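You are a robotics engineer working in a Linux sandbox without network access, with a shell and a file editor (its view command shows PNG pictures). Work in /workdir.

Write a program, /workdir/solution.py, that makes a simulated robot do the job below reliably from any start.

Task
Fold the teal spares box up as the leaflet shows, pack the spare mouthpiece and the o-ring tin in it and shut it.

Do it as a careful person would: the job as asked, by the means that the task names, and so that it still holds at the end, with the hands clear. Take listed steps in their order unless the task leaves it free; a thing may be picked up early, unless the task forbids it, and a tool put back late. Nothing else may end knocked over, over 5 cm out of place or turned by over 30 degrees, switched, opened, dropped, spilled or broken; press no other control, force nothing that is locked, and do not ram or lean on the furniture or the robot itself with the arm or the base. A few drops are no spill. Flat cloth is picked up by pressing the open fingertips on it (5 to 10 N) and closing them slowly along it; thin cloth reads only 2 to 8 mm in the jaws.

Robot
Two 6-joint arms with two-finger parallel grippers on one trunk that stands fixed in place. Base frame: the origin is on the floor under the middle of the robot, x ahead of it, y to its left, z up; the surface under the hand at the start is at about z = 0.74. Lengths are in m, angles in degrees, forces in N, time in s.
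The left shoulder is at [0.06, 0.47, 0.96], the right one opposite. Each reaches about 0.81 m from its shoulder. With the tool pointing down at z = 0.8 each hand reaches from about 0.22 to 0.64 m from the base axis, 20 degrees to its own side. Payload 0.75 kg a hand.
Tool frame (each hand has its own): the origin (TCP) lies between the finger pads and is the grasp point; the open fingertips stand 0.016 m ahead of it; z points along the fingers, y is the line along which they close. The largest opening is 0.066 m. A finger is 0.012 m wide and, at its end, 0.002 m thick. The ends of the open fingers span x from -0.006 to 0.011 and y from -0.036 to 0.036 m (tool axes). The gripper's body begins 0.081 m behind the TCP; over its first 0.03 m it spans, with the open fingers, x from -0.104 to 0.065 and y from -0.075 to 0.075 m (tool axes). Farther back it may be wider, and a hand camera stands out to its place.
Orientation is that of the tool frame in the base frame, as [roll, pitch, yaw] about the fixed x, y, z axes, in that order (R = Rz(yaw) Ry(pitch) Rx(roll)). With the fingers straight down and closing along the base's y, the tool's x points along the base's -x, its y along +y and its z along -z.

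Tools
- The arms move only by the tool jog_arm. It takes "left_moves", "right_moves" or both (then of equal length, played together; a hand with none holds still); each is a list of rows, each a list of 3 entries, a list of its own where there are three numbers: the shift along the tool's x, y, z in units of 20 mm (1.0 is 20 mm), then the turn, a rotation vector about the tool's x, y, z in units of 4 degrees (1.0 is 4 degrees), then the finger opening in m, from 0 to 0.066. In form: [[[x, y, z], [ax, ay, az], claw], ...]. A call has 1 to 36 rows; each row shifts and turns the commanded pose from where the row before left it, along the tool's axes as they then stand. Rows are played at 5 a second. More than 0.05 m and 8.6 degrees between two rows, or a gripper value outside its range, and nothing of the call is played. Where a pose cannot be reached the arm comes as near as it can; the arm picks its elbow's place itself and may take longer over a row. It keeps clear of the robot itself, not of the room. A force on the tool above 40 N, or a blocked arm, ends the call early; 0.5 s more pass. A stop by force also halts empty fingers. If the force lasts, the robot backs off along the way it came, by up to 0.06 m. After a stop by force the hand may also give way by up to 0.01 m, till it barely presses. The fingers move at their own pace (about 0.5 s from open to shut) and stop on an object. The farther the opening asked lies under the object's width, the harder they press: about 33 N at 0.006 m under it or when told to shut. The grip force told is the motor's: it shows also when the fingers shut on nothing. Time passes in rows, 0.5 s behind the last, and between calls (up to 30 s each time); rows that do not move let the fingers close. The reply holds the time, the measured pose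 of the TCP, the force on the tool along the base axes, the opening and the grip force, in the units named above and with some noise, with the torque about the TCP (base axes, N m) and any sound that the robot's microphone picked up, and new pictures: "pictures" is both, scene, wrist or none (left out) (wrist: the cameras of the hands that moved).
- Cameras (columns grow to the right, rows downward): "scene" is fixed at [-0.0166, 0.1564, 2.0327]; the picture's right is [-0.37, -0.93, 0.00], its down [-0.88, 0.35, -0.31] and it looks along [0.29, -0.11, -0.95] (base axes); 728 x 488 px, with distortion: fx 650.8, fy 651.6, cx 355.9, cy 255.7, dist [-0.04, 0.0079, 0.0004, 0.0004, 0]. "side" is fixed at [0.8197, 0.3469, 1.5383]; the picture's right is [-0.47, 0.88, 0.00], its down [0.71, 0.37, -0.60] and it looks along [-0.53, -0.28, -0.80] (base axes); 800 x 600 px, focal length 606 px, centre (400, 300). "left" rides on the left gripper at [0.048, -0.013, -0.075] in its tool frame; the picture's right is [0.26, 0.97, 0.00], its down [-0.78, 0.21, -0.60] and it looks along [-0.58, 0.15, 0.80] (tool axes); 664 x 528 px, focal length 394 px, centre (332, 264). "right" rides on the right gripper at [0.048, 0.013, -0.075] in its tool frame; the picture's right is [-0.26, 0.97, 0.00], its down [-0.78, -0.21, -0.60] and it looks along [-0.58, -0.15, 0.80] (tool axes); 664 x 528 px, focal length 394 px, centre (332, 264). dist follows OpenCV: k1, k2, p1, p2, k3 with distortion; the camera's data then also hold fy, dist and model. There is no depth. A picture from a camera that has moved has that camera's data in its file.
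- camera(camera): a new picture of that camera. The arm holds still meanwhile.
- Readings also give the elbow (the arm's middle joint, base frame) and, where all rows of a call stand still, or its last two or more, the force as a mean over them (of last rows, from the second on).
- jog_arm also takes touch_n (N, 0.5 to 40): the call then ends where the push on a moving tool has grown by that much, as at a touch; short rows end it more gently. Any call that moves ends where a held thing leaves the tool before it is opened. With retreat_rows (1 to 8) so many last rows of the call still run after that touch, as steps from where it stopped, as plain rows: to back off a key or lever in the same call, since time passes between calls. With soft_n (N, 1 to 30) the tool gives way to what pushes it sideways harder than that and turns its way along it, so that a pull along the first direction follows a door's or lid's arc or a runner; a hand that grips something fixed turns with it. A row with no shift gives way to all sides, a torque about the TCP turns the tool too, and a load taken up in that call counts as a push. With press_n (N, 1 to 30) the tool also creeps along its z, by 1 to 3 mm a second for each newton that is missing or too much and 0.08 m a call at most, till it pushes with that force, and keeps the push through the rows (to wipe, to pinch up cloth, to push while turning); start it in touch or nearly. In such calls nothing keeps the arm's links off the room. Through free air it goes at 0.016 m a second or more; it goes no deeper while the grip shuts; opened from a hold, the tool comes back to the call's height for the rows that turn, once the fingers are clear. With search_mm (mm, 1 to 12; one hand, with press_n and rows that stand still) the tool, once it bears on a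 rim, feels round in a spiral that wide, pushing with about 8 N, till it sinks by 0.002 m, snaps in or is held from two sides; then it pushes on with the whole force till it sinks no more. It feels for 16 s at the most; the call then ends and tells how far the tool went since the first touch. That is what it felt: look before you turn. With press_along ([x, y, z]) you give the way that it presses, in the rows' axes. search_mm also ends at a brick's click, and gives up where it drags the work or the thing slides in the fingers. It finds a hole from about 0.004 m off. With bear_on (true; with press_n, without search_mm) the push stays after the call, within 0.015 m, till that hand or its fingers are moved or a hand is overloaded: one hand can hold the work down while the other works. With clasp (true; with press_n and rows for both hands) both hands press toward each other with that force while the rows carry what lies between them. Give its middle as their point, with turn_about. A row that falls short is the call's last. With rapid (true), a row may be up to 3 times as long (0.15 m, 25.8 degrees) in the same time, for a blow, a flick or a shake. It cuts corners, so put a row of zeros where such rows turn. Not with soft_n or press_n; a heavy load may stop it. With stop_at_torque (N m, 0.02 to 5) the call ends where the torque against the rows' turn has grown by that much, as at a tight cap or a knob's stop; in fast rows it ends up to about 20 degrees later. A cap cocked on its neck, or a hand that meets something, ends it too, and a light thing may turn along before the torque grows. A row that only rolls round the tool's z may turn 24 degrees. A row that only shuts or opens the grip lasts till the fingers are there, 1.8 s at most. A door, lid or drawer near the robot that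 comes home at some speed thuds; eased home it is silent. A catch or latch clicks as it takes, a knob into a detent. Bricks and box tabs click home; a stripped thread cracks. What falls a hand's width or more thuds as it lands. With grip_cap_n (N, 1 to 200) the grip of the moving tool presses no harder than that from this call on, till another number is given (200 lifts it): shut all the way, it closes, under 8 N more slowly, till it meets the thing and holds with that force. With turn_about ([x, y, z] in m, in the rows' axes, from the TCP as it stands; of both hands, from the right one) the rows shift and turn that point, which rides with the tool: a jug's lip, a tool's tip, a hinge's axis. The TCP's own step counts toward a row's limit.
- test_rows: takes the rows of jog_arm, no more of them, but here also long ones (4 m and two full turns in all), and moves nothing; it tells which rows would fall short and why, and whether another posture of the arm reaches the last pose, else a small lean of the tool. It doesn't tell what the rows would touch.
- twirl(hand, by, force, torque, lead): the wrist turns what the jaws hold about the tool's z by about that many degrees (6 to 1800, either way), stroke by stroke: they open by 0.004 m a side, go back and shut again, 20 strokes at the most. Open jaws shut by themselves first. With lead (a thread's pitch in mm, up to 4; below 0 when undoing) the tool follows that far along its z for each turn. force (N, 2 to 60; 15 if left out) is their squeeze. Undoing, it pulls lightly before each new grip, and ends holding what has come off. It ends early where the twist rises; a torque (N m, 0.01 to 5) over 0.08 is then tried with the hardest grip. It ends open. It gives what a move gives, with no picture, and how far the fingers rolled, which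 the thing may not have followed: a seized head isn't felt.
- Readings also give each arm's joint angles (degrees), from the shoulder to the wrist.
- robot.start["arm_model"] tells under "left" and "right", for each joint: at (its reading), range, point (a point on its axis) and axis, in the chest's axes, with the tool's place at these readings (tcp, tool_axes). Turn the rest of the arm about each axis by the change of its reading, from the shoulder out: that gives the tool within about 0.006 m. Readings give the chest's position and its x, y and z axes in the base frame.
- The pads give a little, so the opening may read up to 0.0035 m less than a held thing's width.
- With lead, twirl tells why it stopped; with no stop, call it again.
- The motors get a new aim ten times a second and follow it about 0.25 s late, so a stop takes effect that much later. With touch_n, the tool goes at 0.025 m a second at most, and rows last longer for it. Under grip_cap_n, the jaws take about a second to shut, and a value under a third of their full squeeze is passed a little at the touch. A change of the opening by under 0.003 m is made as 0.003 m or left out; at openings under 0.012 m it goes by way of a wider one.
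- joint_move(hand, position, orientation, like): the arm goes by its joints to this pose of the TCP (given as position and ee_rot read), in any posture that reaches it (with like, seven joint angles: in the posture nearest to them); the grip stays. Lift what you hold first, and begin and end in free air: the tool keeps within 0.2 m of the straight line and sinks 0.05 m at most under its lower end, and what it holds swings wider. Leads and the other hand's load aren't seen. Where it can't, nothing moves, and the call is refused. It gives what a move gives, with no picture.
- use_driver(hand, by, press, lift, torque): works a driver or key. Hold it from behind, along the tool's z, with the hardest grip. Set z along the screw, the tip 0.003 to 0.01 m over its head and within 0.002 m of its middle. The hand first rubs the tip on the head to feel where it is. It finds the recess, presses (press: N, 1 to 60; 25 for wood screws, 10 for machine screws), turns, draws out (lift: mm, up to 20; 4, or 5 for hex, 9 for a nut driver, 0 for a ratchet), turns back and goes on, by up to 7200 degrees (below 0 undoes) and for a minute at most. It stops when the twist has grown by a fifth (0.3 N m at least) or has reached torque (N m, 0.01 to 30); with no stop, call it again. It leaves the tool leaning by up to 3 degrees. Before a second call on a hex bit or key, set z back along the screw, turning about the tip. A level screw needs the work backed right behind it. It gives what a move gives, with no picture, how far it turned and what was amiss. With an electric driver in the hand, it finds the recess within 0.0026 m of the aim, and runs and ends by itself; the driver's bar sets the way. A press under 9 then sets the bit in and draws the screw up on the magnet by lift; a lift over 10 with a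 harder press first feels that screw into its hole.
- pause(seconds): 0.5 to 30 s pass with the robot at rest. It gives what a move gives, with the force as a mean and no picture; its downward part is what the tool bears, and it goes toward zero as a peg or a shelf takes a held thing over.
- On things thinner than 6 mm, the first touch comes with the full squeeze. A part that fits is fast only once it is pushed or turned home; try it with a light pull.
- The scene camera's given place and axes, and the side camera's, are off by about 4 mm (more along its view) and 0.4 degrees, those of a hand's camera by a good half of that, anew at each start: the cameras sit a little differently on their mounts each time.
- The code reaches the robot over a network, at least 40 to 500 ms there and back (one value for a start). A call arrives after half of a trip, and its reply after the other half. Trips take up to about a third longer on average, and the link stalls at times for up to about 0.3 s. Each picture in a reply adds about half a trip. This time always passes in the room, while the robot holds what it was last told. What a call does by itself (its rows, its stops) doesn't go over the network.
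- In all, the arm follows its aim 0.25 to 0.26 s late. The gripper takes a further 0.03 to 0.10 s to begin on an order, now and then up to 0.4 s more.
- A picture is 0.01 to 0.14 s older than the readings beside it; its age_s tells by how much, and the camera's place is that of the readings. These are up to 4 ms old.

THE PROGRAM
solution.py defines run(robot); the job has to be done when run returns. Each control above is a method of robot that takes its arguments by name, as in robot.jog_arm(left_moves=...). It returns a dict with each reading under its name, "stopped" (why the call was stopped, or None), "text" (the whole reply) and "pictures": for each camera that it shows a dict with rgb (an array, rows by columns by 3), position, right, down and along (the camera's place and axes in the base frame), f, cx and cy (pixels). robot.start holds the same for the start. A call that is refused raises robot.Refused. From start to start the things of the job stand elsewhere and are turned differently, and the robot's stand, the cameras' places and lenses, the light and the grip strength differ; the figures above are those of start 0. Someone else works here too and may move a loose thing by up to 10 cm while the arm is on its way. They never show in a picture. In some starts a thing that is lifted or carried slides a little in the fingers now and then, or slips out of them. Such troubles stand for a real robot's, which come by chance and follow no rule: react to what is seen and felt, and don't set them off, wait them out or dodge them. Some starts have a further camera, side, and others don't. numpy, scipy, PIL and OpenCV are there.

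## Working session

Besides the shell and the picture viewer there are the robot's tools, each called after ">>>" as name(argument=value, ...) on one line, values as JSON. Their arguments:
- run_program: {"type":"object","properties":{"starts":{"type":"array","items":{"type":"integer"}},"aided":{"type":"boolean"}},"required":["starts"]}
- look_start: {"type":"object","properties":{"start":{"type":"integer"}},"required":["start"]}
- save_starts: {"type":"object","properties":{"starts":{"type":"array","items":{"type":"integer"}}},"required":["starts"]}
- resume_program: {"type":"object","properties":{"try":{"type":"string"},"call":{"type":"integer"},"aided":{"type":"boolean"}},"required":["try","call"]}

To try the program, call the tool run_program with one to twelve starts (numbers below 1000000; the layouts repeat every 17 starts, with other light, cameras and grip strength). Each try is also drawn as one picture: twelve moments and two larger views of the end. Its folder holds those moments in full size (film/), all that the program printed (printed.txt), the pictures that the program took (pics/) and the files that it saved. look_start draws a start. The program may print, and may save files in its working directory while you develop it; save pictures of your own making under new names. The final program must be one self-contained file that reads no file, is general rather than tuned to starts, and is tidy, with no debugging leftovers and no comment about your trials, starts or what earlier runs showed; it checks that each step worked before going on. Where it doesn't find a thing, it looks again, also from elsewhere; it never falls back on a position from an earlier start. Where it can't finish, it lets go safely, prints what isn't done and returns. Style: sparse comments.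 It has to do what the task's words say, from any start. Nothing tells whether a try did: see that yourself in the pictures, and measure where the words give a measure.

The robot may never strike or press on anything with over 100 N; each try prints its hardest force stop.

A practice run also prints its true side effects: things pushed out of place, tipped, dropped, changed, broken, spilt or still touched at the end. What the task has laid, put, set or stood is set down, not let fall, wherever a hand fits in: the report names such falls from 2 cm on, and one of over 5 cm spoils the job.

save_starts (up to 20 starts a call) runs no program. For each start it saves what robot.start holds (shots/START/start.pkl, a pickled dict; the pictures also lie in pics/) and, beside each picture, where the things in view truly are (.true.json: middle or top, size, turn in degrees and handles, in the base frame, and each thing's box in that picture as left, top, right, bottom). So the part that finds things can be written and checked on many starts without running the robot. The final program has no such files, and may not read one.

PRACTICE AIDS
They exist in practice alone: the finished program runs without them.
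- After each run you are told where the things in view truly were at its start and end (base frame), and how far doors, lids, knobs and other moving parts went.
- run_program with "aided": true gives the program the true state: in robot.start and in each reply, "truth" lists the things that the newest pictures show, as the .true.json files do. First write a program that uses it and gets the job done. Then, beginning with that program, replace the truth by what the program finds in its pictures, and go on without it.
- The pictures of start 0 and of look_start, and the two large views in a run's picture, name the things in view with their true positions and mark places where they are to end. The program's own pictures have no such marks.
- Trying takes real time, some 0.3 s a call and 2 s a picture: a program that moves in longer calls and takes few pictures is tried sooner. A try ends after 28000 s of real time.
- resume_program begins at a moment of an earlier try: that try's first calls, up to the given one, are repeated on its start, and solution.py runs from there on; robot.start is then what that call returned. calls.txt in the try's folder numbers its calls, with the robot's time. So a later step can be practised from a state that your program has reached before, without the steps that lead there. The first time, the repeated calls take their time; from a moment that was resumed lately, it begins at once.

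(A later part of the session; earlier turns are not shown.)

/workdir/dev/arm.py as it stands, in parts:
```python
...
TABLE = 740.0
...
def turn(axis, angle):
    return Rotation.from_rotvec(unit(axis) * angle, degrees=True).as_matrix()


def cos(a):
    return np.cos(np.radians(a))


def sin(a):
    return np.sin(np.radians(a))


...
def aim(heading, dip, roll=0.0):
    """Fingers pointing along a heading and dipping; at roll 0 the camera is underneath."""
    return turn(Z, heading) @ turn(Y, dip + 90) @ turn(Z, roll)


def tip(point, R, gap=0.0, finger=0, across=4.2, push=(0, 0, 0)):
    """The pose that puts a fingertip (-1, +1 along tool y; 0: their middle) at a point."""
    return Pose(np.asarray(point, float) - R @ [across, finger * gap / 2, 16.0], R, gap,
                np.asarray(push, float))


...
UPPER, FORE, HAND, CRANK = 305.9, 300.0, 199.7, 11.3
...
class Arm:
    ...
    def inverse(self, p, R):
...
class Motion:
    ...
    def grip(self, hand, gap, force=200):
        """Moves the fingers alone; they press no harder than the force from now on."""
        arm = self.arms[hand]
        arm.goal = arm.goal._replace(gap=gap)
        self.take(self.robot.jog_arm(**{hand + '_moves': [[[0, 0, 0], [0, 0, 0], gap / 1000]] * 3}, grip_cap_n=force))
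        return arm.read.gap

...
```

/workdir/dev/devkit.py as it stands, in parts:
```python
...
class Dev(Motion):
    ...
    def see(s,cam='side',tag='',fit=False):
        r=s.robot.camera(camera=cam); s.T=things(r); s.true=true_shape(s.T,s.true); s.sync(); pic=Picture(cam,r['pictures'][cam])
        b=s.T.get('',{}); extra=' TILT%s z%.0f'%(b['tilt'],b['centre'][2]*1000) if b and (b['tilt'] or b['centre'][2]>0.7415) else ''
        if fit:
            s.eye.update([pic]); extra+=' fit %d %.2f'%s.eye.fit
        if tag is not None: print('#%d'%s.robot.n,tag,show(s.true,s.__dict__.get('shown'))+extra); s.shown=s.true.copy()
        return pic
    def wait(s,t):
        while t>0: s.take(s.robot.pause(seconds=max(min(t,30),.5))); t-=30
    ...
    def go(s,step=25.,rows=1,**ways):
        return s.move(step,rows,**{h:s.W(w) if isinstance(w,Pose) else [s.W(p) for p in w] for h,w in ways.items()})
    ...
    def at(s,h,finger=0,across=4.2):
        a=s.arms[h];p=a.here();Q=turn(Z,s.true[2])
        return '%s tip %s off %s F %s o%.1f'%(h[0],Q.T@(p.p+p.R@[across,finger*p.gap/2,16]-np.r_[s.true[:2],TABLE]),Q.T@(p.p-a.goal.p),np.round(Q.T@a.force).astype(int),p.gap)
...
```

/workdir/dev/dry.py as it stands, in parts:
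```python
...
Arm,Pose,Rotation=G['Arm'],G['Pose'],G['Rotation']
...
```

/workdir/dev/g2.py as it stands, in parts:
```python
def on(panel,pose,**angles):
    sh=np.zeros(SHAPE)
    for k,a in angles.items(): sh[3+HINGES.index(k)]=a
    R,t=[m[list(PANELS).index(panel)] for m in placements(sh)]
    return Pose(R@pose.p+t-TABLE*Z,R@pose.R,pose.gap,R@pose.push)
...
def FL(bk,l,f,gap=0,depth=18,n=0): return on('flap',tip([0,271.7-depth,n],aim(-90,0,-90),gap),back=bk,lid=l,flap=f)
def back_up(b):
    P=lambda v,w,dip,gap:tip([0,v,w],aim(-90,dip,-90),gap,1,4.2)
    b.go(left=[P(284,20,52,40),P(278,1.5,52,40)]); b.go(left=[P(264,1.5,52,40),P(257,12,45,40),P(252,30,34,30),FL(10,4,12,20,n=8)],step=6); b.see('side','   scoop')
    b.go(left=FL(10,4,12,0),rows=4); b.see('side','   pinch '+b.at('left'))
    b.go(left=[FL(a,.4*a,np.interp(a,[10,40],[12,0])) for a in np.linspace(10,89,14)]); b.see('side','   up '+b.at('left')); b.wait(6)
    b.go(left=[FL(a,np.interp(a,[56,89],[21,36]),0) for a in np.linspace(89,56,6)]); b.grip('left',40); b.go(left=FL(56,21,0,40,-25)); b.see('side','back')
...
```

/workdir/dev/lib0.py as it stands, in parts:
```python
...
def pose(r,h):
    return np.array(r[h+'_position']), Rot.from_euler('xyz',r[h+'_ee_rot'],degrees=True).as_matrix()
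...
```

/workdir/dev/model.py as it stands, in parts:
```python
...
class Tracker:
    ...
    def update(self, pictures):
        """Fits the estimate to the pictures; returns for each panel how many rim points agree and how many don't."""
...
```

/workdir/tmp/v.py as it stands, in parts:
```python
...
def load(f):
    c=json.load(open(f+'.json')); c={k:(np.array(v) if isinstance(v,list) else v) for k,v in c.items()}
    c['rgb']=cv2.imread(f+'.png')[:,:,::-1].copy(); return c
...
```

```bash
cd /workdir; cat dev/devkit.py; cat dev/g0.py; cat dev/g1.py; cat dev/g2.py; cat dev/f5.py
```

```text
# ======== development only
import pickle, copy, os
np.set_printoptions(precision=1, suppress=True, linewidth=200)
TN={'front':'front wall','top':'wall top','inner':'inner wall','back':'back wall','lid':'lid','flap':'lid flap'}
for _s,_n in(('+','right'),('-','left')):
    TN.update({'side'+_s:_n+' side','front ear'+_s:_n+' front ear','back ear'+_s:_n+' back ear','wing'+_s:_n+' lid wing'})
SH={'front':'FW','top':'WT','inner':'IW','back':'BW','lid':'LID','flap':'FL','side+':'S+','side-':'S-','front ear+':'F+','front ear-':'F-','back ear+':'B+','back ear-':'B-','wing+':'W+','wing-':'W-'}
PIV={'front':(0,-59.6),'back':(0,59.6),'side-':(-81,0),'side+':(81,0),'lid':(0,113.7),'flap':(0,225.5),'top':(0,-113.7),'inner':(0,-118.3),'wing-':(-77.5,170.1),'wing+':(77.5,170.1)}
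def things(r):
    t=r.get('truth') or []
    if isinstance(t,dict): t=t['things']
    return {x['name'].replace('teal spares box','').strip():x for x in t}
def true_shape(T,old):
    s=np.array(old,float)
    for i,h in enumerate(HINGES):
        if TN[h] in T: s[3+i]=T[TN[h]]['now']
    if '' in T:
        R,t=placements(np.r_[0,0,0,s[3:]]);A=[[0,0,0]];B=[T['']['centre']];N=list(PANELS)
        for h,q in PIV.items():
            if TN[h] in T: k=N.index(h);A.append(R[k]@np.r_[q,0]+t[k]);B.append(T[TN[h]]['pivot'])
        A=np.array(A)[:,:2];B=np.array(B)[:,:2]*1000;A0=A-A.mean(0);B0=B-B.mean(0);y0=T['']['yaw']
        s[2]=np.degrees(np.arctan2((A0[:,0]*B0[:,1]-A0[:,1]*B0[:,0]).sum()+2e3*sin(y0),(A0*B0).sum()+2e3*cos(y0)))
        s[:2]=B.mean(0)-turn(Z,s[2])[:2,:2]@A.mean(0)
    return s
def show(s,old=None):
    old=np.zeros(SHAPE) if old is None else old
    return ('[%.1f %.1f %.1f] '%tuple(s[:3]) if abs(s-old)[:3].max()>.6 else '')+' '.join('%s%.0f'%(SH[h],a) for h,a,o in zip(HINGES,s[3:],old[3:]) if abs(round(a)-round(o))>=1)
class Count:
    def __init__(s,robot,n=0): s._r=robot; s.n=n; s.start=robot.start; s.Refused=robot.Refused
    def __getattr__(s,k):
        if k.startswith('_'): raise AttributeError(k)
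        f=getattr(s._r,k)
        def g(**kw):
            s.n+=1; r=f(**kw)
            for l in r['text'].split('\n'):
                if k!='test_rows' and k!='camera' and not l.startswith(('time_s','left_','right_','chest','left joints','right joints','stop')): print('   TEXT',l[:200])
            if r.get('stopped'): print('   STOP',r['stopped'][:90])
            return r
        return g
class Dev(Motion):
    def __init__(s,robot):
        super().__init__(robot); s.eye=Tracker(s); s.true=true_shape(things(robot.start),np.zeros(SHAPE)); s.snaps={}; s.sync()
    def sync(s):
        for i in range(SHAPE): s.eye.loosen(i,0.4 if i<2 else 0.15 if i==2 else 0.4,s.true[i])
    def see(s,cam='side',tag='',fit=False):
        r=s.robot.camera(camera=cam); s.T=things(r); s.true=true_shape(s.T,s.true); s.sync(); pic=Picture(cam,r['pictures'][cam])
        b=s.T.get('',{}); extra=' TILT%s z%.0f'%(b['tilt'],b['centre'][2]*1000) if b and (b['tilt'] or b['centre'][2]>0.7415) else ''
        if fit:
            s.eye.update([pic]); extra+=' fit %d %.2f'%s.eye.fit
        if tag is not None: print('#%d'%s.robot.n,tag,show(s.true,s.__dict__.get('shown'))+extra); s.shown=s.true.copy()
        return pic
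    def wait(s,t):
        while t>0: s.take(s.robot.pause(seconds=max(min(t,30),.5))); t-=30
    def W(s,pose):
        Q=turn(Z,s.true[2]); return Pose(np.r_[s.true[:2],TABLE]+Q@pose.p,Q@pose.R,pose.gap,Q@pose.push)
    def go(s,step=25.,rows=1,**ways):
        return s.move(step,rows,**{h:s.W(w) if isinstance(w,Pose) else [s.W(p) for p in w] for h,w in ways.items()})
    def fly(s,**t): return s.swing(**{h:s.W(p) for h,p in t.items()})
    def at(s,h,finger=0,across=4.2):
        a=s.arms[h];p=a.here();Q=turn(Z,s.true[2])
        return '%s tip %s off %s F %s o%.1f'%(h[0],Q.T@(p.p+p.R@[across,finger*p.gap/2,16]-np.r_[s.true[:2],TABLE]),Q.T@(p.p-a.goal.p),np.round(Q.T@a.force).astype(int),p.gap)
    def mark(s,tag=''):
        rb,sn,rp=s.robot,s.snaps,s.reply; s.robot=s.snaps=None; s.reply={k:v for k,v in rp.items() if k not in('pictures','truth')}
        sn[rb.n]=dict(arms={h:copy.deepcopy(a.__dict__) for h,a in s.arms.items()},x=s.eye.x.copy(),cov=s.eye.cov.copy(),carried=s.eye.carried,true=s.true.copy())
        for d in sn[rb.n]['arms'].values():
            for k in('goal','read'): d[k]=tuple(d[k])
        s.robot,s.snaps=rb,sn; pickle.dump(sn,open('snaps.pkl','wb')); print('MARK',tag,rb.n)
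def begin(robot,res=None):
    if not res: return Dev(Count(robot))
    sn=pickle.load(open(f'/workdir/runs/{res[0]}/snaps.pkl','rb'));d=sn[res[1]]
    st=int(res[0].split('start')[1]); c=Count(robot,res[1]); c.start=pickle.load(open('/workdir/shots/0/start.pkl','rb'))
    b=Dev(c); b.snaps={k:v for k,v in sn.items() if k<=res[1]}; b.true=d['true']; b.eye.x[:]=d['x']; b.eye.cov=d['cov']; b.eye.carried=d['carried']
    for h,a in b.arms.items():
        e=a.error; a.__dict__.update(d['arms'][h]); a.error=e; a.goal=Pose(*a.goal); a.read=Pose(*a.read)
    return b
def run(robot):
    try: main(robot)
    except Failed as e: print('FAILED',e)
SIDE={'left':1,'right':-1}
CORNER=9.3
def survey(b):
    for h,s in SIDE.items(): b.place(h,b.W(tip([0,s*200,200],aim(-90*s,55),OPEN)))
    b.see('scene',None,True)
    for h,s in SIDE.items():
        for p,R in [([0,s*80,150],aim(-90*s,55)),([70,s*40,70],aim(-90*s,50,-10*s)),([-60,s*40,70],aim(-90*s,50,10*s)),([0,s*60,90],aim(-90*s,40,-90*s)),([0,s*60,90],aim(-90*s,85,-90*s))]:
            b.fly(**{h:tip(p,R,OPEN)}); b.see(h,None,True)
        b.fly(**{h:tip([0,s*150,120],aim(-90*s,55),OPEN)})
def drag(b,target,mu=0.4,N=6):
    P=lambda h,w,f=(0,0,0):tip([0,SIDE[h]*100,CARD+w],aim(-90*SIDE[h],55),0,0,CORNER,f)
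    b.fly(**{h:P(h,30) for h in HANDS}); b.go(**{h:[P(h,4),P(h,-1),P(h,-1,(0,0,-N))] for h in HANDS},step=8)
    a=b.true[:3].copy(); n=int(max(np.linalg.norm(target[:2]-a[:2])/6,abs(target[2]-a[2])/2))+1; way={h:[] for h in HANDS}
    for t in np.arange(1,n+1)/n:
        b.true[:3]=a+t*(target-a)
        for h in HANDS:
            p=b.W(P(h,-1,(0,0,-N))); d=p.p-(way[h][-1].p if way[h] else b.arms[h].goal.p); way[h].append(p._replace(push=p.push+mu*N*unit(d)))
    b.move(**way); b.see('side','dragged '+b.at('left',0,CORNER)+b.at('right',0,CORNER))
    b.go(**{h:[P(h,-1),P(h,30)] for h in HANDS}); b.see('side','dragged')
def park(b):
    b.fly(**{h:tip([0,s*110,130],aim(-90*s,55),OPEN) for h,s in SIDE.items()})
def side(b,s,F=5,top=138,dwell=0,up=32):
    R=turn(Y,10*s)@aim(90,50); n=named('side',s)
    H=lambda w,f=(0,0,0):tip([-35*s,0,CARD+w],aim(-90,50),0,0,CORNER,f)
    P=lambda u,w,f=(0,0,0),gap=OPEN:tip([s*u,0,w],R,gap,-s,CORNER,f)
    def arc(a,r,pre=0,lift=0,gap=OPEN): return P(81+r*cos(a),r*sin(a)-1,(-s*(pre*cos(a)+lift*sin(a)),0,lift*cos(a)-pre*sin(a)),gap)
    b.fly(right=tip([s*145,-60,100],R,OPEN,-s)); b.go(right=P(145,40),left=H(30))
    for k in range(3):
        b.go(right=[P(143,15),P(140,3)],left=H(3)); b.go(right=[P(139,-1.5),P(135,-1.5),P(135,-1.5,(-s*F,0,0))],left=[H(-1),H(-1,(0,0,-12)),H(-1,(s*F*.7,0,-12))],step=3)
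        b.go(right=[arc(a,54,F,1+a/20) for a in np.linspace(0,up,5)[1:]]); b.see('side','   lift '+b.at('right',-s,CORNER))
        b.go(right=[P(135,32),P(145,25)],left=H(-1,(0,0,-12))); b.see('side',None)
        if b.eye[n]>2.5: break
    b.go(right=[P(143,10),P(141,2)])
    b.go(right=[P(139,-.5)]+[P(79+54*cos(a),54*sin(a)-np.interp(a,[10,60],[10,12]),(-s*2,0,1.5*(a>10))) for a in range(10,71,12)]+[arc(a,42,0,2,np.interp(a,[80,110],[66,35])) for a in np.linspace(84,top,6)]); b.see('side','   top '+b.at('right',-s,CORNER))
    if dwell: b.robot.pause(seconds=dwell)
    b.go(right=[arc(115,42,gap=45),arc(90,42,gap=66),P(100,42),P(100,90)]); b.go(left=[H(-1),H(70)]); park(b); b.see('side','rest')

def ear(b,s,e,top=150,dwell=0,w=18,r=42):
    # e=-1 front, +1 back
    h,o=('right','left') if e<0 else ('left','right'); n=named('front ear' if e<0 else 'back ear',s)
    H=lambda w,f=(0,0,0):tip([0,-e*90,CARD+w],aim(e*90,55),0,0,CORNER,f)
    def P(a,r=r,w=w,f=0):
        R=aim(-e*(90+s*np.interp(a,[0,150],[30,-40])),52)
        return tip([s*(83-r*sin(a)),e*(57.2+r*cos(a)),w],R,0,0,4.2,(-s*f*cos(a),-e*f*sin(a),0))
    b.fly(**{h:P(-25,w=85),o:H(30)}); b.go(**{h:P(-25),o:[H(3)]}); b.go(**{o:[H(-1),H(-1,(0,0,-14))]},step=4)
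    b.go(**{h:[P(a,f=np.interp(a,[0,150],[.3,1.3])) for a in np.linspace(-15,top-7,15)]}); b.see('side',None)
    if dwell: b.robot.pause(seconds=dwell)
    b.go(**{h:[P(a) for a in np.linspace(top-20,55,7)]+[P(55,w=85)]}); b.go(**{o:[H(-1),H(40)]}); b.see('side',n)
def e2(a): return np.array([0,-cos(a),sin(a)])
def front(b,F=4):
    H=lambda w,f=(0,0,0):tip([0,40,CARD+w],aim(-90,48),0,0,CORNER,f)
    R=aim(90,78,90)
    P=lambda v,w,f=(0,0,0):tip([0,v,w],R,OPEN,-1,4.2,f)
    b.fly(right=P(-182,50),left=H(80))
    for k in range(3):
        b.go(right=[P(-180,15),P(-177,3)],left=H(3)); b.go(right=[P(-176,-1.5),P(-171.5,-1.5),P(-171.5,-1.5,(0,F,0))],left=[H(-1),H(-1,(0,0,-12)),H(-1,(0,-F*.7,-12))],step=3); print(b.at('right',-1))
        b.go(right=[P(-116-55.5*cos(a),55.5*sin(a)-1,-F*e2(a)+(0.5+a/60)*e2(a+90)) for a in np.linspace(0,55,7)[1:]]); b.see('side','   lift '+b.at('right',-1))
        b.go(right=[P(-165,52),P(-182,45)],left=H(-1,(0,0,-12))); b.see('side',None)
        if b.eye['top']+b.eye['inner']>8: break
def roll(b):
    H=lambda w,f=(0,0,0):tip([0,40,CARD+w],aim(-90,48),0,0,CORNER,f)
    def U(f,be,r): return np.array([0,-59.6,.8])+54.1*e2(f)+4.6*e2(f+be/2)+r*e2(f+be)-1.2*e2(f+be+90)
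    def one(f,be,r,dip,gap,F=0): return tip(U(f,be,r),aim(90,dip,90),gap,1,4.2,F*e2(f+be+90))
    def two(f,be,r,rl,F=0):
        u=U(f,be,r); l=np.array([0,-59.6,.8])+rl*e2(f)-1.2*e2(f+90); d=u-l
        return tip(u,aim(90,np.degrees(np.arctan2(d[1],d[2])),90),np.linalg.norm(d),1,4.2,(0,F,-F))
    T=lambda v,w,dip,gap=0,f=(0,0,0):tip([0,v,w],aim(90,dip,90),gap,-1,4.2,f)
    b.go(right=[T(-190,40,45),T(-180,4,45)])
    b.go(right=[T(-165,3,45),T(-158,26,42),T(-146,48,40),T(-128,70,38),T(-100,85,38),T(-75,90,38)],step=10); b.see('side','   high '+b.at('right',1))
    b.go(right=[T(-120,75,38),T(-150,40,38)]); b.see('side','   rest')
    L=lambda f,r:(np.array([0,-59.6,.8])+r*e2(f)-1.5*e2(f+90))[1:]
    b.go(right=[T(-125,28,33),T(-100,30,30),T(*L(60,42),25,0,(0,1,.5)),T(*L(72,42),18,0,(0,2,.5)),T(*L(83,42),14,0,(0,2.5,0))],step=10); b.see('side','   up '+b.at('right',-1))
    b.go(right=T(*L(83,42),14,60,(0,2.5,0)),rows=4); b.see('side','   open '+b.at('right',-1)); b.mark('open')
    for f,be,r,rl in((83,50,43,42),(84,70,40,42),(85,90,37,41),(87,110,35,38),(89,130,34,35),(90,150,33,30),(91,168,33,24)):
        b.go(right=two(f,be,r,rl,1),step=6,rows=3); b.see('side','   %d '%be+b.at('right',1))
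    g=tip([0,-57.3,22],aim(90,88,90),0,0,4.2,(0,0,-1)); b.go(right=g,rows=3); b.see('side','   shut '+b.at('right',1))
    b.go(right=g._replace(gap=30),rows=2); b.see('side','   open '+b.at('right',1))
def ear(b,s,e,top=150,dwell=0,w=37,r=31,back=85):
    h,o=('right','left') if e<0 else ('left','right'); n=named('front ear' if e<0 else 'back ear',s)
    H=lambda w,f=(0,0,0):tip([0,-e*140,CARD+w],aim(e*90,50),0,0,CORNER,f)
    def P(a,gap=0,w=w): return tip([s*(81-r*sin(a)),e*(57.2+r*cos(a)),w],aim(s*e*(a-90),90),gap)
    a0=b.eye[n]
    b.fly(**{h:P(a0,36,85),o:H(30)}); b.go(**{h:P(a0,36),o:[H(3)]}); b.go(**{h:P(a0,0),o:[H(-1),H(-1,(0,0,-12))]},step=4)
    b.go(**{h:[P(a) for a in np.linspace(a0,top,15)]}); b.see('side',None)
    b.wait(dwell)
    b.go(**{h:[P(a) for a in np.linspace(top,back,7)]+[P(back,26),P(back,26),P(back,26,85)]}); b.go(**{o:[H(-1),H(40)]}); b.see('side',n)
def roll(b):
    def U(f,be,r): return np.array([0,-59.6,.8])+54.1*e2(f)+4.6*e2(f+be/2)+r*e2(f+be)-1.2*e2(f+be+90)
    def two(f,be,r,rl,F=0):
        u=U(f,be,r); l=np.array([0,-59.6,.8])+rl*e2(f)-1.2*e2(f+90); d=u-l
        return tip(u,aim(90,np.degrees(np.arctan2(d[1],d[2])),90),np.linalg.norm(d),1,4.2,(0,F,-F))
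    T=lambda v,w,dip,gap=0,f=(0,0,0):tip([0,v,w],aim(90,dip,90),gap,-1,4.2,f)
    b.go(right=[T(-190,40,48),T(-180,4,48)])
    b.go(right=[T(-165,3,48),T(-158,26,44),T(-146,48,40),T(-128,70,38),T(-100,85,38),T(-75,90,38)],step=10); b.see('side','   high '+b.at('right',1))
    b.go(right=[T(-120,75,38),T(-150,40,38)]); b.see('side','   rest')
    L=lambda f,r:(np.array([0,-59.6,.8])+r*e2(f)-1.5*e2(f+90))[1:]
    b.go(right=[T(-125,28,35),T(-100,30,33),T(*L(60,42),31,0,(0,1,.5)),T(*L(72,42),30,0,(0,2,.5)),T(*L(83,42),30,0,(0,2.5,0))],step=10); b.see('side','   up '+b.at('right',-1))
    b.go(right=T(*L(83,42),30,58,(0,2.5,0)),rows=4); b.see('side','   open '+b.at('right',-1)); b.mark('open')
def roll2(b):
    def U(f,be,r): return np.array([0,-59.6,.8])+54.1*e2(f)+4.6*e2(f+be/2)+r*e2(f+be)-1.2*e2(f+be+90)
    def two(f,be,r,rl,F=0):
        u=U(f,be,r); l=np.array([0,-59.6,.8])+rl*e2(f)-1.2*e2(f+90); d=u-l
        return tip(u,aim(90,np.degrees(np.arctan2(d[1],d[2])),90),np.linalg.norm(d),1,4.2,(0,F,-F))
    I=lambda v,w,dip,gap,f=(0,0,0):tip([0,v,w],aim(90,dip,90),gap,1,4.2,f)
    b.go(right=[two(*a,1) for a in((87,70,40,42),(88,90,37,41),(89,110,35,38))]+[I(-27,35,92,36,(0,0,-2))],step=6,rows=3); b.see('side','   130 '+b.at('right',1))
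    b.go(right=[I(-34,24,95,32,(0,-1,-3)),I(-39,13,97,28,(0,-2,-3))],step=6,rows=3); b.see('side','   160 '+b.at('right',1))
    b.mark('low')
def latch(b):
    g=tip([0,-59,14],aim(90,97,90),0,0,4.2,(0,0,-1)); b.go(right=g,rows=8); b.grip('right',0); n=0
    for f in(12,17,21,25,29):
        b.go(right=g._replace(push=np.array([0,0,-f])),rows=3); n+=b.reply['text'].count('click')
        if n>=2: break
    b.go(right=g._replace(push=np.array([0,0,-5]))); b.grip('right',26); b.see('side','latched %d N'%f)
    b.go(right=tip([0,-57,80],aim(90,90,90),26),left=[tip([0,42,1],aim(-90,41),0,0,CORNER),tip([0,85,60],aim(-90,48),0,0,CORNER)]); park(b)
def on(panel,pose,**angles):
    sh=np.zeros(SHAPE)
    for k,a in angles.items(): sh[3+HINGES.index(k)]=a
    R,t=[m[list(PANELS).index(panel)] for m in placements(sh)]
    return Pose(R@pose.p+t-TABLE*Z,R@pose.R,pose.gap,R@pose.push)
def hold_front(b,to=None):
    G=lambda w,gap,f=0:tip([0,-57.3,w],aim(90,88,90),gap,0,4.2,(0,0,-f))
    b.fly(right=G(85,30)); b.go(right=G(30,30)); b.grip('right',0)
    if to is not None:
        a=b.true[:3].copy(); way=[]
        for t in np.linspace(0,1,10): b.true[:3]=a+t*(to-a); way.append(b.W(G(30,0)))
        b.move(right=way); b.see('side','slid')
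    b.go(right=G(30,0,6))
def lift_flap(b,F=4,N=2.5,up=36):
    R=aim(-90,78,-90); e=lambda a:np.array([0,cos(a),sin(a)])
    P=lambda v,w,f=(0,0,0):tip([0,v,w],R,OPEN,1,4.2,f)
    b.fly(left=P(282,50))
    for k in range(3):
        b.go(left=[P(280,15),P(277,3)]); b.go(left=[P(276,0),P(276,-.5,(0,0,-N))],step=2,rows=2)
        b.go(left=[P(271.7,-.5,(0,-N,-N)),P(271.7,-.5,(0,-F-N/2,-N))],step=2,rows=2); print(b.at('left',1))
        b.go(left=[P(225.5+46.2*cos(a),46.2*sin(a)-.5,-F*e(a)+(0.6+a/40)*e(a+90)) for a in np.linspace(0,up,6)]); b.see('side','   lift '+b.at('left',1))
        b.go(left=[P(272,34),P(284,28)]); b.see('side','   set')
        if b.eye['flap']>4: break
    else: raise Failed('no lift')
def FL(bk,l,f,gap=0,depth=18,n=0): return on('flap',tip([0,271.7-depth,n],aim(-90,0,-90),gap),back=bk,lid=l,flap=f)
def back_up(b):
    P=lambda v,w,dip,gap:tip([0,v,w],aim(-90,dip,-90),gap,1,4.2)
    b.go(left=[P(284,20,52,40),P(278,1.5,52,40)]); b.go(left=[P(264,1.5,52,40),P(257,12,45,40),P(252,30,34,30),FL(10,4,12,20,n=8)],step=6); b.see('side','   scoop')
    b.go(left=FL(10,4,12,0),rows=4); b.see('side','   pinch '+b.at('left'))
    b.go(left=[FL(a,.4*a,np.interp(a,[10,40],[12,0])) for a in np.linspace(10,89,14)]); b.see('side','   up '+b.at('left')); b.wait(6)
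    b.go(left=[FL(a,np.interp(a,[56,89],[21,36]),0) for a in np.linspace(89,56,6)]); b.grip('left',40); b.go(left=FL(56,21,0,40,-25)); b.see('side','back')
def wing(b,s,top=153,dwell=7,tilt=15,r=38,d=78):
    n=named('wing',s); bk,l=b.eye['back'],b.eye['lid']
    def P(a,gap=0,out=0): 
        p=tip([s*(77.5+r),113.7+d,0],aim(-90-s*tilt,0,-90*s),gap)
        return on(n,p._replace(p=p.p-out*p.R[:,2]),back=bk,lid=l,**{n:a})
    a0=b.eye[n]; b.fly(left=P(a0,44,95)); b.go(left=P(a0,44)); b.grip('left',0); b.see('side','   pinch '+b.at('left'))
    b.go(left=[P(a) for a in np.linspace(a0,top,16)]); b.see('side','   top '+b.at('left')); b.wait(dwell)
    b.go(left=[P(a) for a in np.linspace(top,95,7)]); b.grip('left',24); b.go(left=P(95,24,95)); b.see('side',n)
def flap(b,top=108,dwell=7):
    bk,l,f=b.eye['back'],b.eye['lid'],b.eye['flap']
    b.fly(left=FL(bk,l,f,44,-35)); b.go(left=FL(bk,l,f,44)); b.grip('left',0)
    mix=lambda a,c,n:[FL(*(np.array(a)+t*(np.array(c)-a))) for t in np.linspace(0,1,n)]
    b.go(left=mix((bk,l,f),(3,22,top),14)); b.see('side','   top '+b.at('left')); b.wait(dwell)
    b.go(left=mix((3,22,top),(30,15,68),8)); b.grip('left',30); b.go(left=FL(30,15,68,30,-25)); b.see('side','flap')
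RES=('029_start0',149)
def main(robot):
    b=begin(robot,RES); hold_front(b,np.array([360,-45,0.])); lift_flap(b); b.mark('lifted'); back_up(b); b.mark('back')
    if hasattr(b,'dry'): b.eye.x[3:SHAPE]=0; b.eye.expect('back',56,1); b.eye.expect('lid',21,1)
    for s in(1,-1): wing(b,s)
    b.mark('wings'); flap(b); b.mark('flap')
```

View /workdir/start0/pics/000_side.png

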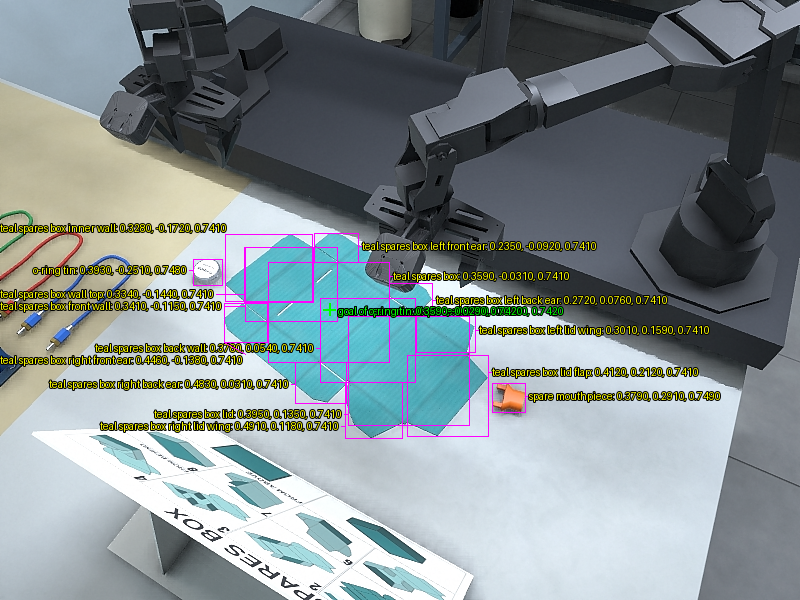

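View /workdir/start0/pics/000_scene.png

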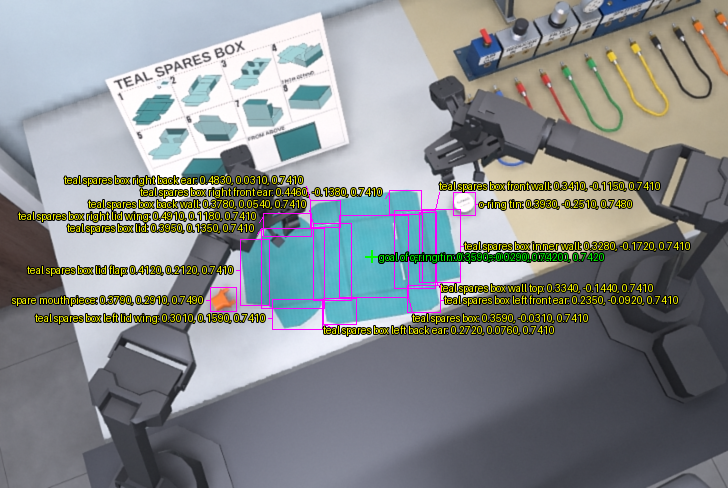

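```bash
cd /workdir; cat dev/dry.py; cat tmp/crop.py; cat tmp/tile.py; cat mk.sh; cat shots/0/pics/000_scene.true.json | python3 -c "
import json,sys
d=json.load(sys.stdin)
d=d['things'] if isinstance(d,dict) else d
for t in d: print({k:v for k,v in t.items() if k not in ('box','axis')})
" | cut -c1-330
```

```text
# dry run: python3 dev/dry.py fN [x y yaw]   (kinematic checks only)
import sys,pickle,inspect,numpy as np
from scipy.spatial import cKDTree
G={}
src=''.join(open('/workdir/dev/%s.py'%n).read() for n in('arm','model','devkit'))
exec(compile(src,'lib','exec'),G)
for n in sys.argv[1].split(','): exec(compile(open('/workdir/dev/%s.py'%n).read(),n,'exec'),G)
Arm,Pose,Rotation=G['Arm'],G['Pose'],G['Rotation']
def boxpts(x,y,z,n=4):
    g=np.array(np.meshgrid(*[np.linspace(*r,n) for r in(x,y,z)])).reshape(3,-1).T; return g
BODY=np.vstack([boxpts((-25,25),(-75,75),(-111,-81),6),boxpts((-104,-25),(-25,25),(-130,-81)),boxpts((25,65),(-30,30),(-100,-68)),boxpts((-35,35),(-38,38),(-200,-111))])
def fingers(gap):
    o=[]
    for z in np.linspace(16,-81,14):
        t=min((16-z)/61,1); x0,x1,th=-1-32*t,9.3+14.7*t,1+22*t
        for s in(1,-1):
            for x in(x0,(x0+x1)/2,x1):
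                for y in(0,th): o.append([x if y==0 else 4+(x-4)*.6,s*(gap/2+y),z])
    return np.array(o)
class Fake:
    Refused=RuntimeError
    def __init__(s):
        s.start=pickle.load(open('/workdir/shots/0/start.pkl','rb')); s.r={k:v for k,v in s.start.items() if k!='pictures'}; s.A={h:Arm(h) for h in G['HANDS']}; s.P={}
        for h,a in s.A.items(): a.take(s.start); s.P[h]=a.read
        s.b=None; s.log={}
    def reply(s):
        for h,p in s.P.items(): s.r.update({h+'_position':p.p/1000,h+'_ee_rot':Rotation.from_matrix(p.R).as_euler('xyz',degrees=True),h+'_opening':p.gap/1000})
        s.r['text']=''; return dict(s.r)
    def check(s,P):
        fr=[f for f in inspect.stack(0) if f.filename not in('lib',__file__,'dev/dry.py') and f.function!='main']; key=(fr[-1].function+str([v for k,v in list(fr[-1].frame.f_locals.items())[1:3] if isinstance(v,int)]),fr[0].lineno) if fr else ('main',0)
        d=s.log.setdefault(key,{}); C={}
        def lo(k,v): d[k]=min(d.get(k,1e9),v)
        for h,p in P.items():
            q=s.A[h].inverse(p.p,p.R); B=BODY@p.R.T+p.p; F=fingers(p.gap)@p.R.T+p.p; H=h[0]
            w=p.p-199.7*p.R[:,2]; el=s.A[h].shoulder+305.9*G['aim'](-s.A[h].side*q[0],q[1]+11.3-90)[:,2]
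            C[h]=np.vstack([B,F]); lo(H+'q5',min(q[4],146-q[4])); lo(H+'q46',175-max(abs(q[3]),abs(q[5]))); lo(H+'q2',70-q[1]); lo(H+'reach',604-np.linalg.norm(p.p-199.7*p.R[:,2]-s.A[h].shoulder))
            lo(H+'tab',B[:,2].min()-740); lo(H+'ftab',F[:,2].min()-740)
            A=np.vstack([B,F]); lo(H+'slab',np.hypot(np.maximum(A[:,0]-185,0),np.maximum(A[:,2]-845,0)).min())
            d[H+'leaf']=max(d.get(H+'leaf',0),(A[:,0]-(A[:,2]-740)*0.72).max())
        lo('hh',cKDTree(C['left']).query(C['right'])[0].min())
    def jog_arm(s,**kw):
        n=len(next(iter(kw.values())))
        for i in range(n):
            for h in s.P:
                if h+'_moves' in kw:
                    t,w,g=kw[h+'_moves'][i]; p=s.P[h]
                    assert np.linalg.norm(t)<2.5 and np.linalg.norm(w)<2.15,(t,w)
                    s.P[h]=Pose(p.p+p.R@np.array(t)*20,p.R@Rotation.from_rotvec(np.array(w)*4,degrees=True).as_matrix(),g*1000)
            s.check(s.P)
        return s.reply()
    def joint_move(s,hand,position,orientation):
        s.P[hand]=Pose(np.array(position)*1000,Rotation.from_euler('xyz',orientation,degrees=True).as_matrix(),s.P[hand].gap); return s.reply()
    def pause(s,seconds): return s.reply()
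fake=Fake(); Dev=G['Dev']
Arm.bend=lambda s,q,p:np.zeros(6); Arm.learn=lambda s:None
Dev.see=lambda s,*a,**k:None; Dev.mark=lambda s,*a:None; Dev.dry=True
def begin(robot,res=None):
    b=Dev(robot); b.true[:3]=[float(v) for v in sys.argv[2:5]] or [400,-20,0]
    for a in b.arms.values(): a.sag[:]=0; a.friction[:]=0
    b.eye.x[3:G['SHAPE']]=20; G['park'](b); fake.log.clear(); return b
G['begin']=begin; G['print']=lambda *a,**k:print(*a) if a and a[0]=='FAILED' else None
G['run'](fake)
LIM=dict(q5=18,q46=15,q2=5,reach=15,tab=8,ftab=-4,slab=20,hh=15); leaf=0
for k,d in fake.log.items():
    bad={n:round(float(v)) for n,v in d.items() if n[1:]!='leaf' and v<LIM[n if n=='hh' else n[1:]]}; leaf=max(leaf,d['lleaf'],d['rleaf'])
    if bad: print(k,bad)
print('leaflet foot must lie beyond x=%.0f'%leaf)
import sys,cv2,numpy as np,glob,json,os
# crop.py run cols scale ids...   (crops side/scene pictures round the box)
run=glob.glob('/workdir/runs/%s_*'%sys.argv[1])[0]; cols=int(sys.argv[2]); sc=float(sys.argv[3]); o=[]
for k in sys.argv[4:]:
    f=sorted(glob.glob(run+'/pics/*.png'))[int(k)] if k.lstrip('-').isdigit() else sorted(glob.glob(run+'/'+k))[0]
    im=cv2.imread(f)
    if 'side' in f or 'scene' in f:
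        c=json.load(open(f[:-4]+'.json')); q=(np.array([0.40,0.0,0.79])-c['position'])@np.c_[c['right'],c['down'],c['along']]
        x,y=int(c['f']*q[0]/q[2]+c['cx']),int(c['f']*q[1]/q[2]+c['cy']); r=int(c['f']*0.22/q[2])
        im=cv2.copyMakeBorder(im,300,300,300,300,0)[300+y-int(r*.8):300+y+int(r*.8),300+x-r:300+x+r]
    im=cv2.resize(im,(int(400*sc),int(320*sc)),interpolation=cv2.INTER_CUBIC); cv2.putText(im,os.path.basename(f)[:-4],(4,16),0,0.5,(0,0,255),1); o.append(im)
while len(o)%cols: o.append(o[0]*0)
cv2.imwrite('/workdir/tmp/a.png',np.vstack([np.hstack(o[i:i+cols]) for i in range(0,len(o),cols)]))
import sys,cv2,numpy as np,glob
# tile.py out cols width files...
out,cols,w=sys.argv[1],int(sys.argv[2]),int(sys.argv[3])
ims=[]
for f in sys.argv[4:]:
    im=cv2.imread(f); im=cv2.resize(im,(w,int(w*im.shape[0]/im.shape[1])),interpolation=cv2.INTER_AREA)
    cv2.putText(im,f.split('/')[-1][:-4],(4,18),0,0.6,(0,0,255),2); ims.append(im)
H=max(i.shape[0] for i in ims)
ims=[cv2.copyMakeBorder(i,0,H-i.shape[0],0,0,0) for i in ims]
while len(ims)%cols: ims.append(ims[0]*0)
cv2.imwrite(out,np.vstack([np.hstack(ims[i:i+cols]) for i in range(0,len(ims),cols)]))
cd /workdir; (cat dev/arm.py dev/model.py dev/devkit.py; for n in "$@"; do cat dev/$n.py; done) > solution.py
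{'name': 'teal spares box', 'centre': [0.359, -0.031, 0.741], 'size': [0.162, 0.119, 0.002], 'yaw': -12.0, 'tilt': 0, 'foot_top_z': [0.74, 0.742]}
{'name': 'spare mouthpiece', 'centre': [0.379, 0.291, 0.749], 'size': [0.044, 0.042, 0.018], 'yaw': 10.0, 'tilt': 0, 'foot_top_z': [0.74, 0.758]}
{'name': 'teal spares box inside', 'top': [0.359, -0.029, 0.742], 'size': [0.136, 0.086], 'yaw': -12.0}
{'name': 'o-ring tin', 'centre': [0.393, -0.251, 0.748], 'size': [0.045, 0.045, 0.017], 'yaw': -88.0, 'tilt': 0, 'foot_top_z': [0.74, 0.757]}
{'name': 'teal spares box lid', 'centre': [0.395, 0.135, 0.741], 'moves': 'turns', 'pivot': [0.383, 0.08, 0.741], 'now': -0.0, 'shut_open': [90.0, 0.0]}
{'name': 'teal spares box lid flap', 'centre': [0.412, 0.212, 0.741], 'handles': [[0.416, 0.228, 0.741]], 'moves': 'turns', 'pivot': [0.407, 0.19, 0.741], 'now': -0.0, 'shut_open': [90.0, 0.0]}
{'name': 'teal spares box left lid wing', 'centre': [0.301, 0.159, 0.741], 'handles': [[0.285, 0.177, 0.741]], 'moves': 'turns', 'pivot': [0.32, 0.152, 0.741], 'now': 0.0, 'shut_open': [90.0, 0.0]}
{'name': 'teal spares box back wall', 'centre': [0.378, 0.054, 0.741], 'moves': 'turns', 'pivot': [0.372, 0.028, 0.741], 'now': -0.0, 'shut_open': [90.0, 0.0]}
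{'name': 'teal spares box right lid wing', 'centre': [0.491, 0.118, 0.741], 'handles': [[0.513, 0.127, 0.741]], 'moves': 'turns', 'pivot': [0.471, 0.119, 0.741], 'now': 0.0, 'shut_open': [90.0, 0.0]}
{'name': 'teal spares box inner wall', 'centre': [0.328, -0.172, 0.741], 'handles': [[0.324, -0.191, 0.741]], 'moves': 'turns', 'pivot': [0.334, -0.146, 0.741], 'now': -0.0, 'shut_open': [90.0, 0.0]}
{'name': 'teal spares box wall top', 'centre': [0.334, -0.144, 0.741], 'moves': 'turns', 'pivot': [0.335, -0.141, 0.741], 'now': -0.0, 'shut_open': [90.0, 0.0]}
{'name': 'teal spares box left back ear', 'centre': [0.272, 0.076, 0.741], 'handles': [[0.288, 0.096, 0.741]], 'moves': 'turns', 'pivot': [0.265, 0.048, 0.741], 'now': 0.0, 'shut_open': [90.0, 0.0]}
{'name': 'teal spares box front wall', 'centre': [0.341, -0.115, 0.741], 'moves': 'turns', 'pivot': [0.346, -0.089, 0.741], 'now': -0.0, 'shut_open': [90.0, 0.0]}
{'name': 'teal spares box right front ear', 'centre': [0.446, -0.138, 0.741], 'handles': [[0.437, -0.159, 0.741]], 'moves': 'turns', 'pivot': [0.453, -0.109, 0.741], 'now': -0.0, 'shut_open': [90.0, 0.0]}
{'name': 'teal spares box right back ear', 'centre': [0.483, 0.031, 0.741], 'handles': [[0.483, 0.053, 0.741]], 'moves': 'turns', 'pivot': [0.477, 0.002, 0.741], 'now': 0.0, 'shut_open': [90.0, 0.0]}
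{'name': 'teal spares box left front ear', 'centre': [0.235, -0.092, 0.741], 'handles': [[0.241, -0.117, 0.741]], 'moves': 'turns', 'pivot': [0.241, -0.063, 0.741], 'now': -0.0, 'shut_open': [90.0, 0.0]}
```

```bash
cd /workdir; python3 dev/dry.py g0,g1,g2,f5 364 0 0; python3 - <<'E'
import json,glob
for n in range(17):
    d=json.load(open(f'/workdir/shots/{n}/pics/000_scene.true.json')); d=d['things'] if isinstance(d,dict) else d
    T={t['name']:t for t in d}
    import numpy as np
    b=T.get('teal spares box'); 
    c=np.array(b['centre'][:2])*1000; y=np.radians(b['yaw']); Q=np.array([[np.cos(y),np.sin(y)],[-np.sin(y),np.cos(y)]])
    s='%2d box %s %4.0f'%(n,c,b['yaw'])
    for k in('spare mouthpiece','o-ring tin'):
        if k in T: p=np.array(T[k]['centre'][:2])*1000; s+=' | %s %s uv %s yaw %.0f'%(k[:5],p,np.round(Q@(p-c)),T[k]['yaw'])
    print(s,[k for k in T if not k.startswith(('teal','spare m','o-ring'))][:3])
E
```

```text
FAILED the left hand cannot reach
('lift_flap[4]', 19) {'lftab': -10}
('lift_flap[4]', 20) {'lftab': -10}
('lift_flap[4]', 21) {'lftab': -10}
('back_up[]', 28) {'lftab': -8}
leaflet foot must lie beyond x=420
 0 box [359. -31.]  -12 | spare [379. 291.] uv [-47. 319.] yaw 10 | o-rin [ 393. -251.] uv [  79. -208.] yaw -88 []
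 1 box [298.  14.]   23 | spare [315. 303.] uv [129. 259.] yaw 6 | o-rin [ 345. -227.] uv [ -51. -240.] yaw -112 []
 2 box [277. 100.]  -23 | spare [320. 405.] uv [-80. 298.] yaw 0 | o-rin [ 325. -131.] uv [ 134. -194.] yaw -89 []
 3 box [377.  -2.]   25 | spare [377. 295.] uv [126. 269.] yaw -4 | o-rin [ 372. -233.] uv [-102. -207.] yaw -104 []
 4 box [404.  55.]  -15 | spare [450. 399.] uv [-45. 344.] yaw -6 | o-rin [ 459. -164.] uv [ 110. -197.] yaw -66 []
 5 box [323.  50.]   28 | spare [398. 337.] uv [201. 218.] yaw -25 | o-rin [ 378. -184.] uv [ -61. -232.] yaw -100 []
 6 box [ 371. -112.]    0 | spare [346. 234.] uv [-25. 346.] yaw -3 | o-rin [ 370. -315.] uv [  -1. -203.] yaw -90 []
 7 box [384.  59.]  -34 | spare [390. 362.] uv [-164.  255.] yaw -5 | o-rin [ 389. -169.] uv [ 132. -186.] yaw -80 []
 8 box [478.  -2.]  -10 | spare [455. 326.] uv [-80. 319.] yaw 5 | o-rin [ 460. -217.] uv [  20. -215.] yaw -93 []
 9 box [304.  42.]    7 | spare [320. 355.] uv [ 54. 309.] yaw 0 | o-rin [ 341. -186.] uv [   9. -231.] yaw -64 ['spares box leaflet']
10 box [425. -92.]  -12 | spare [459. 229.] uv [-33. 321.] yaw -25 | o-rin [ 490. -318.] uv [ 111. -208.] yaw -66 []
11 box [ 389. -123.]   -1 | spare [337. 202.] uv [-58. 324.] yaw -10 | o-rin [ 366. -351.] uv [ -19. -228.] yaw -72 ['blue hose']
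12 box [297. -43.]   15 | spare [330. 246.] uv [107. 271.] yaw 24 | o-rin [ 354. -313.] uv [ -15. -276.] yaw -114 ['spares box leaflet']
13 box [ 410. -109.]   21 | spare [427. 206.] uv [129. 288.] yaw 29 | o-rin [ 426. -336.] uv [ -66. -218.] yaw -95 ['blue hose']
14 box [396. -89.]    9 | spare [394. 242.] uv [ 50. 327.] yaw 2 | o-rin [ 451. -318.] uv [  18. -235.] yaw -84 []
15 box [435. -48.]   20 | spare [430. 289.] uv [111. 318.] yaw -27 | o-rin [ 470. -265.] uv [ -41. -216.] yaw -90 []
16 box [336. -25.]   -3 | spare [355. 300.] uv [  2. 326.] yaw 17 | o-rin [ 282. -252.] uv [ -42. -230.] yaw -129 ['spares box leaflet']
```

```bash
cd /workdir; sed -i 's/for a in b.arms.values(): a.sag\[:\]=0; a.friction\[:\]=0/for a in b.arms.values(): a.sag[:]=0; a.friction[:]=0; a.restart()/' dev/dry.py; python3 dev/dry.py g0,g1,g2,f5 364 0 0; cat > tmp/k.py <<'E'
import numpy as np
G={}
exec(''.join(open('/workdir/dev/%s.py'%n).read() for n in('arm','model','devkit','g0','g1','g2')),G)
globals().update(G)
def q(h,pose,box=(360,0,0)):
    Q=turn(Z,box[2]); p=np.r_[box[:2],TABLE]+Q@pose.p; R=Q@pose.R; a=Arm(h)
    d=np.linalg.norm(p-HAND*R[:,2]-a.shoulder)
    try: j=a.inverse(p,R)
    except Failed: j=None
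    return 'd%.0f'%d,j
E
python3 - <<'E'
exec(open('/workdir/tmp/k.py').read())
for y in(0,-45):
  for a in (10,30,50,70,89):
    p=FL(a,.4*a,np.interp(a,[10,40],[12,0])); print(y,a,p.p,p.R[:,2],q('left',p,(360,y,0)))
E
```

```text
FAILED the left hand cannot reach
leaflet foot must lie beyond x=418
0 10 [  4.2 261.1  56.6] [ 0.  -0.9 -0.4] ('d315', array([  5.5,  34.9, 128.7, -87.4,  63.6,  71.7]))
0 30 [  4.2 220.2 134.5] [ 0.  -0.7 -0.7] ('d329', array([ 20.1,  12.3, 125.5, -64.8,  46.1,  28.9]))
0 50 [  4.2 147.7 188.8] [ 0.  -0.3 -0.9] ('d426', array([ 39.9,  12.4, 101.9, -18.9,  54.1, -30.2]))
0 70 [  4.2  56.4 206.1] [ 0.   0.1 -1. ] ('d567', array([ 55.4,  39.3,  52.7,   4.5,  94.6, -55.3]))
0 89 [  4.2 -28.  183.3] [ 0.   0.6 -0.8] ('d695', None)
-45 10 [  4.2 261.1  56.6] [ 0.  -0.9 -0.4] ('d322', array([ 13.7,  35.3, 127.1, -94.6,  61.2,  70.4]))
-45 30 [  4.2 220.2 134.5] [ 0.  -0.7 -0.7] ('d347', array([ 27.2,  14.8, 121.5, -66.5,  42.4,  24.1]))
-45 50 [  4.2 147.7 188.8] [ 0.  -0.3 -0.9] ('d454', array([ 44.5,  17.6,  94.2, -17.3,  55.2, -36.2]))
-45 70 [  4.2  56.4 206.1] [ 0.   0.1 -1. ] ('d602', array([ 58. ,  54.9,  23.6,   4.5, 108.3, -56.8]))
-45 89 [  4.2 -28.  183.3] [ 0.   0.6 -0.8] ('d735', None)
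```

```bash
cd /workdir; python3 - <<'E'
s=open('dev/g2.py').read()
s=s.replace("def FL(bk,l,f,gap=0,depth=18,n=0): return on('flap',tip([0,271.7-depth,n],aim(-90,0,-90),gap),back=bk,lid=l,flap=f)",
"def FL(bk,l,f,gap=0,depth=18,n=0,tilt=0): return on('flap',tip([0,271.7-depth,n],aim(-90+tilt,0,-90),gap),back=bk,lid=l,flap=f)")
a=s.index('def back_up'); e=s.index('def wing')
s=s[:a]+'''def back_up(b,t=35,l=.3):
    P=lambda v,w,dip,gap,t=0:tip([0,v,w],turn(X,dip)@aim(-90+t,0,-90),gap,1,4.2)
    b.go(left=[P(284,20,54,40),P(278,1.5,54,40)]); b.go(left=[P(264,1.5,54,40),P(257,12,47,40),P(252,30,36,30),FL(14,5,14,20,n=8),FL(20,7,10,20,n=8,tilt=t/2),FL(26,9,6,20,n=8,tilt=t)],step=6); b.see('side','   scoop')
    b.go(left=FL(26,9,6,0,tilt=t),rows=4); b.see('side','   pinch '+b.at('left'))
    b.go(left=[FL(a,l*a,np.interp(a,[26,40],[6,0]),tilt=t) for a in np.linspace(26,89,12)]); b.see('side','   up '+b.at('left')); b.wait(6)
    b.go(left=[FL(a,np.interp(a,[56,89],[15,l*89]),0,tilt=t) for a in np.linspace(89,56,6)]); b.grip('left',40); b.go(left=FL(56,15,0,40,-25,tilt=t)); b.see('side','back')
'''+s[e:]
open('dev/g2.py','w').write(s)
s=open('dev/f5.py').read().replace('[360,-45,0.]','[350,-20,0.]').replace("'lid',21","'lid',15"); open('dev/f5.py','w').write(s)
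E
python3 dev/dry.py g0,g1,g2,f5 364 0 0
```

```text
FAILED the left hand cannot reach
('back_up[35]', 28) {'lq46': 6}
('back_up[35]', 29) {'lq46': 7}
leaflet foot must lie beyond x=403
```

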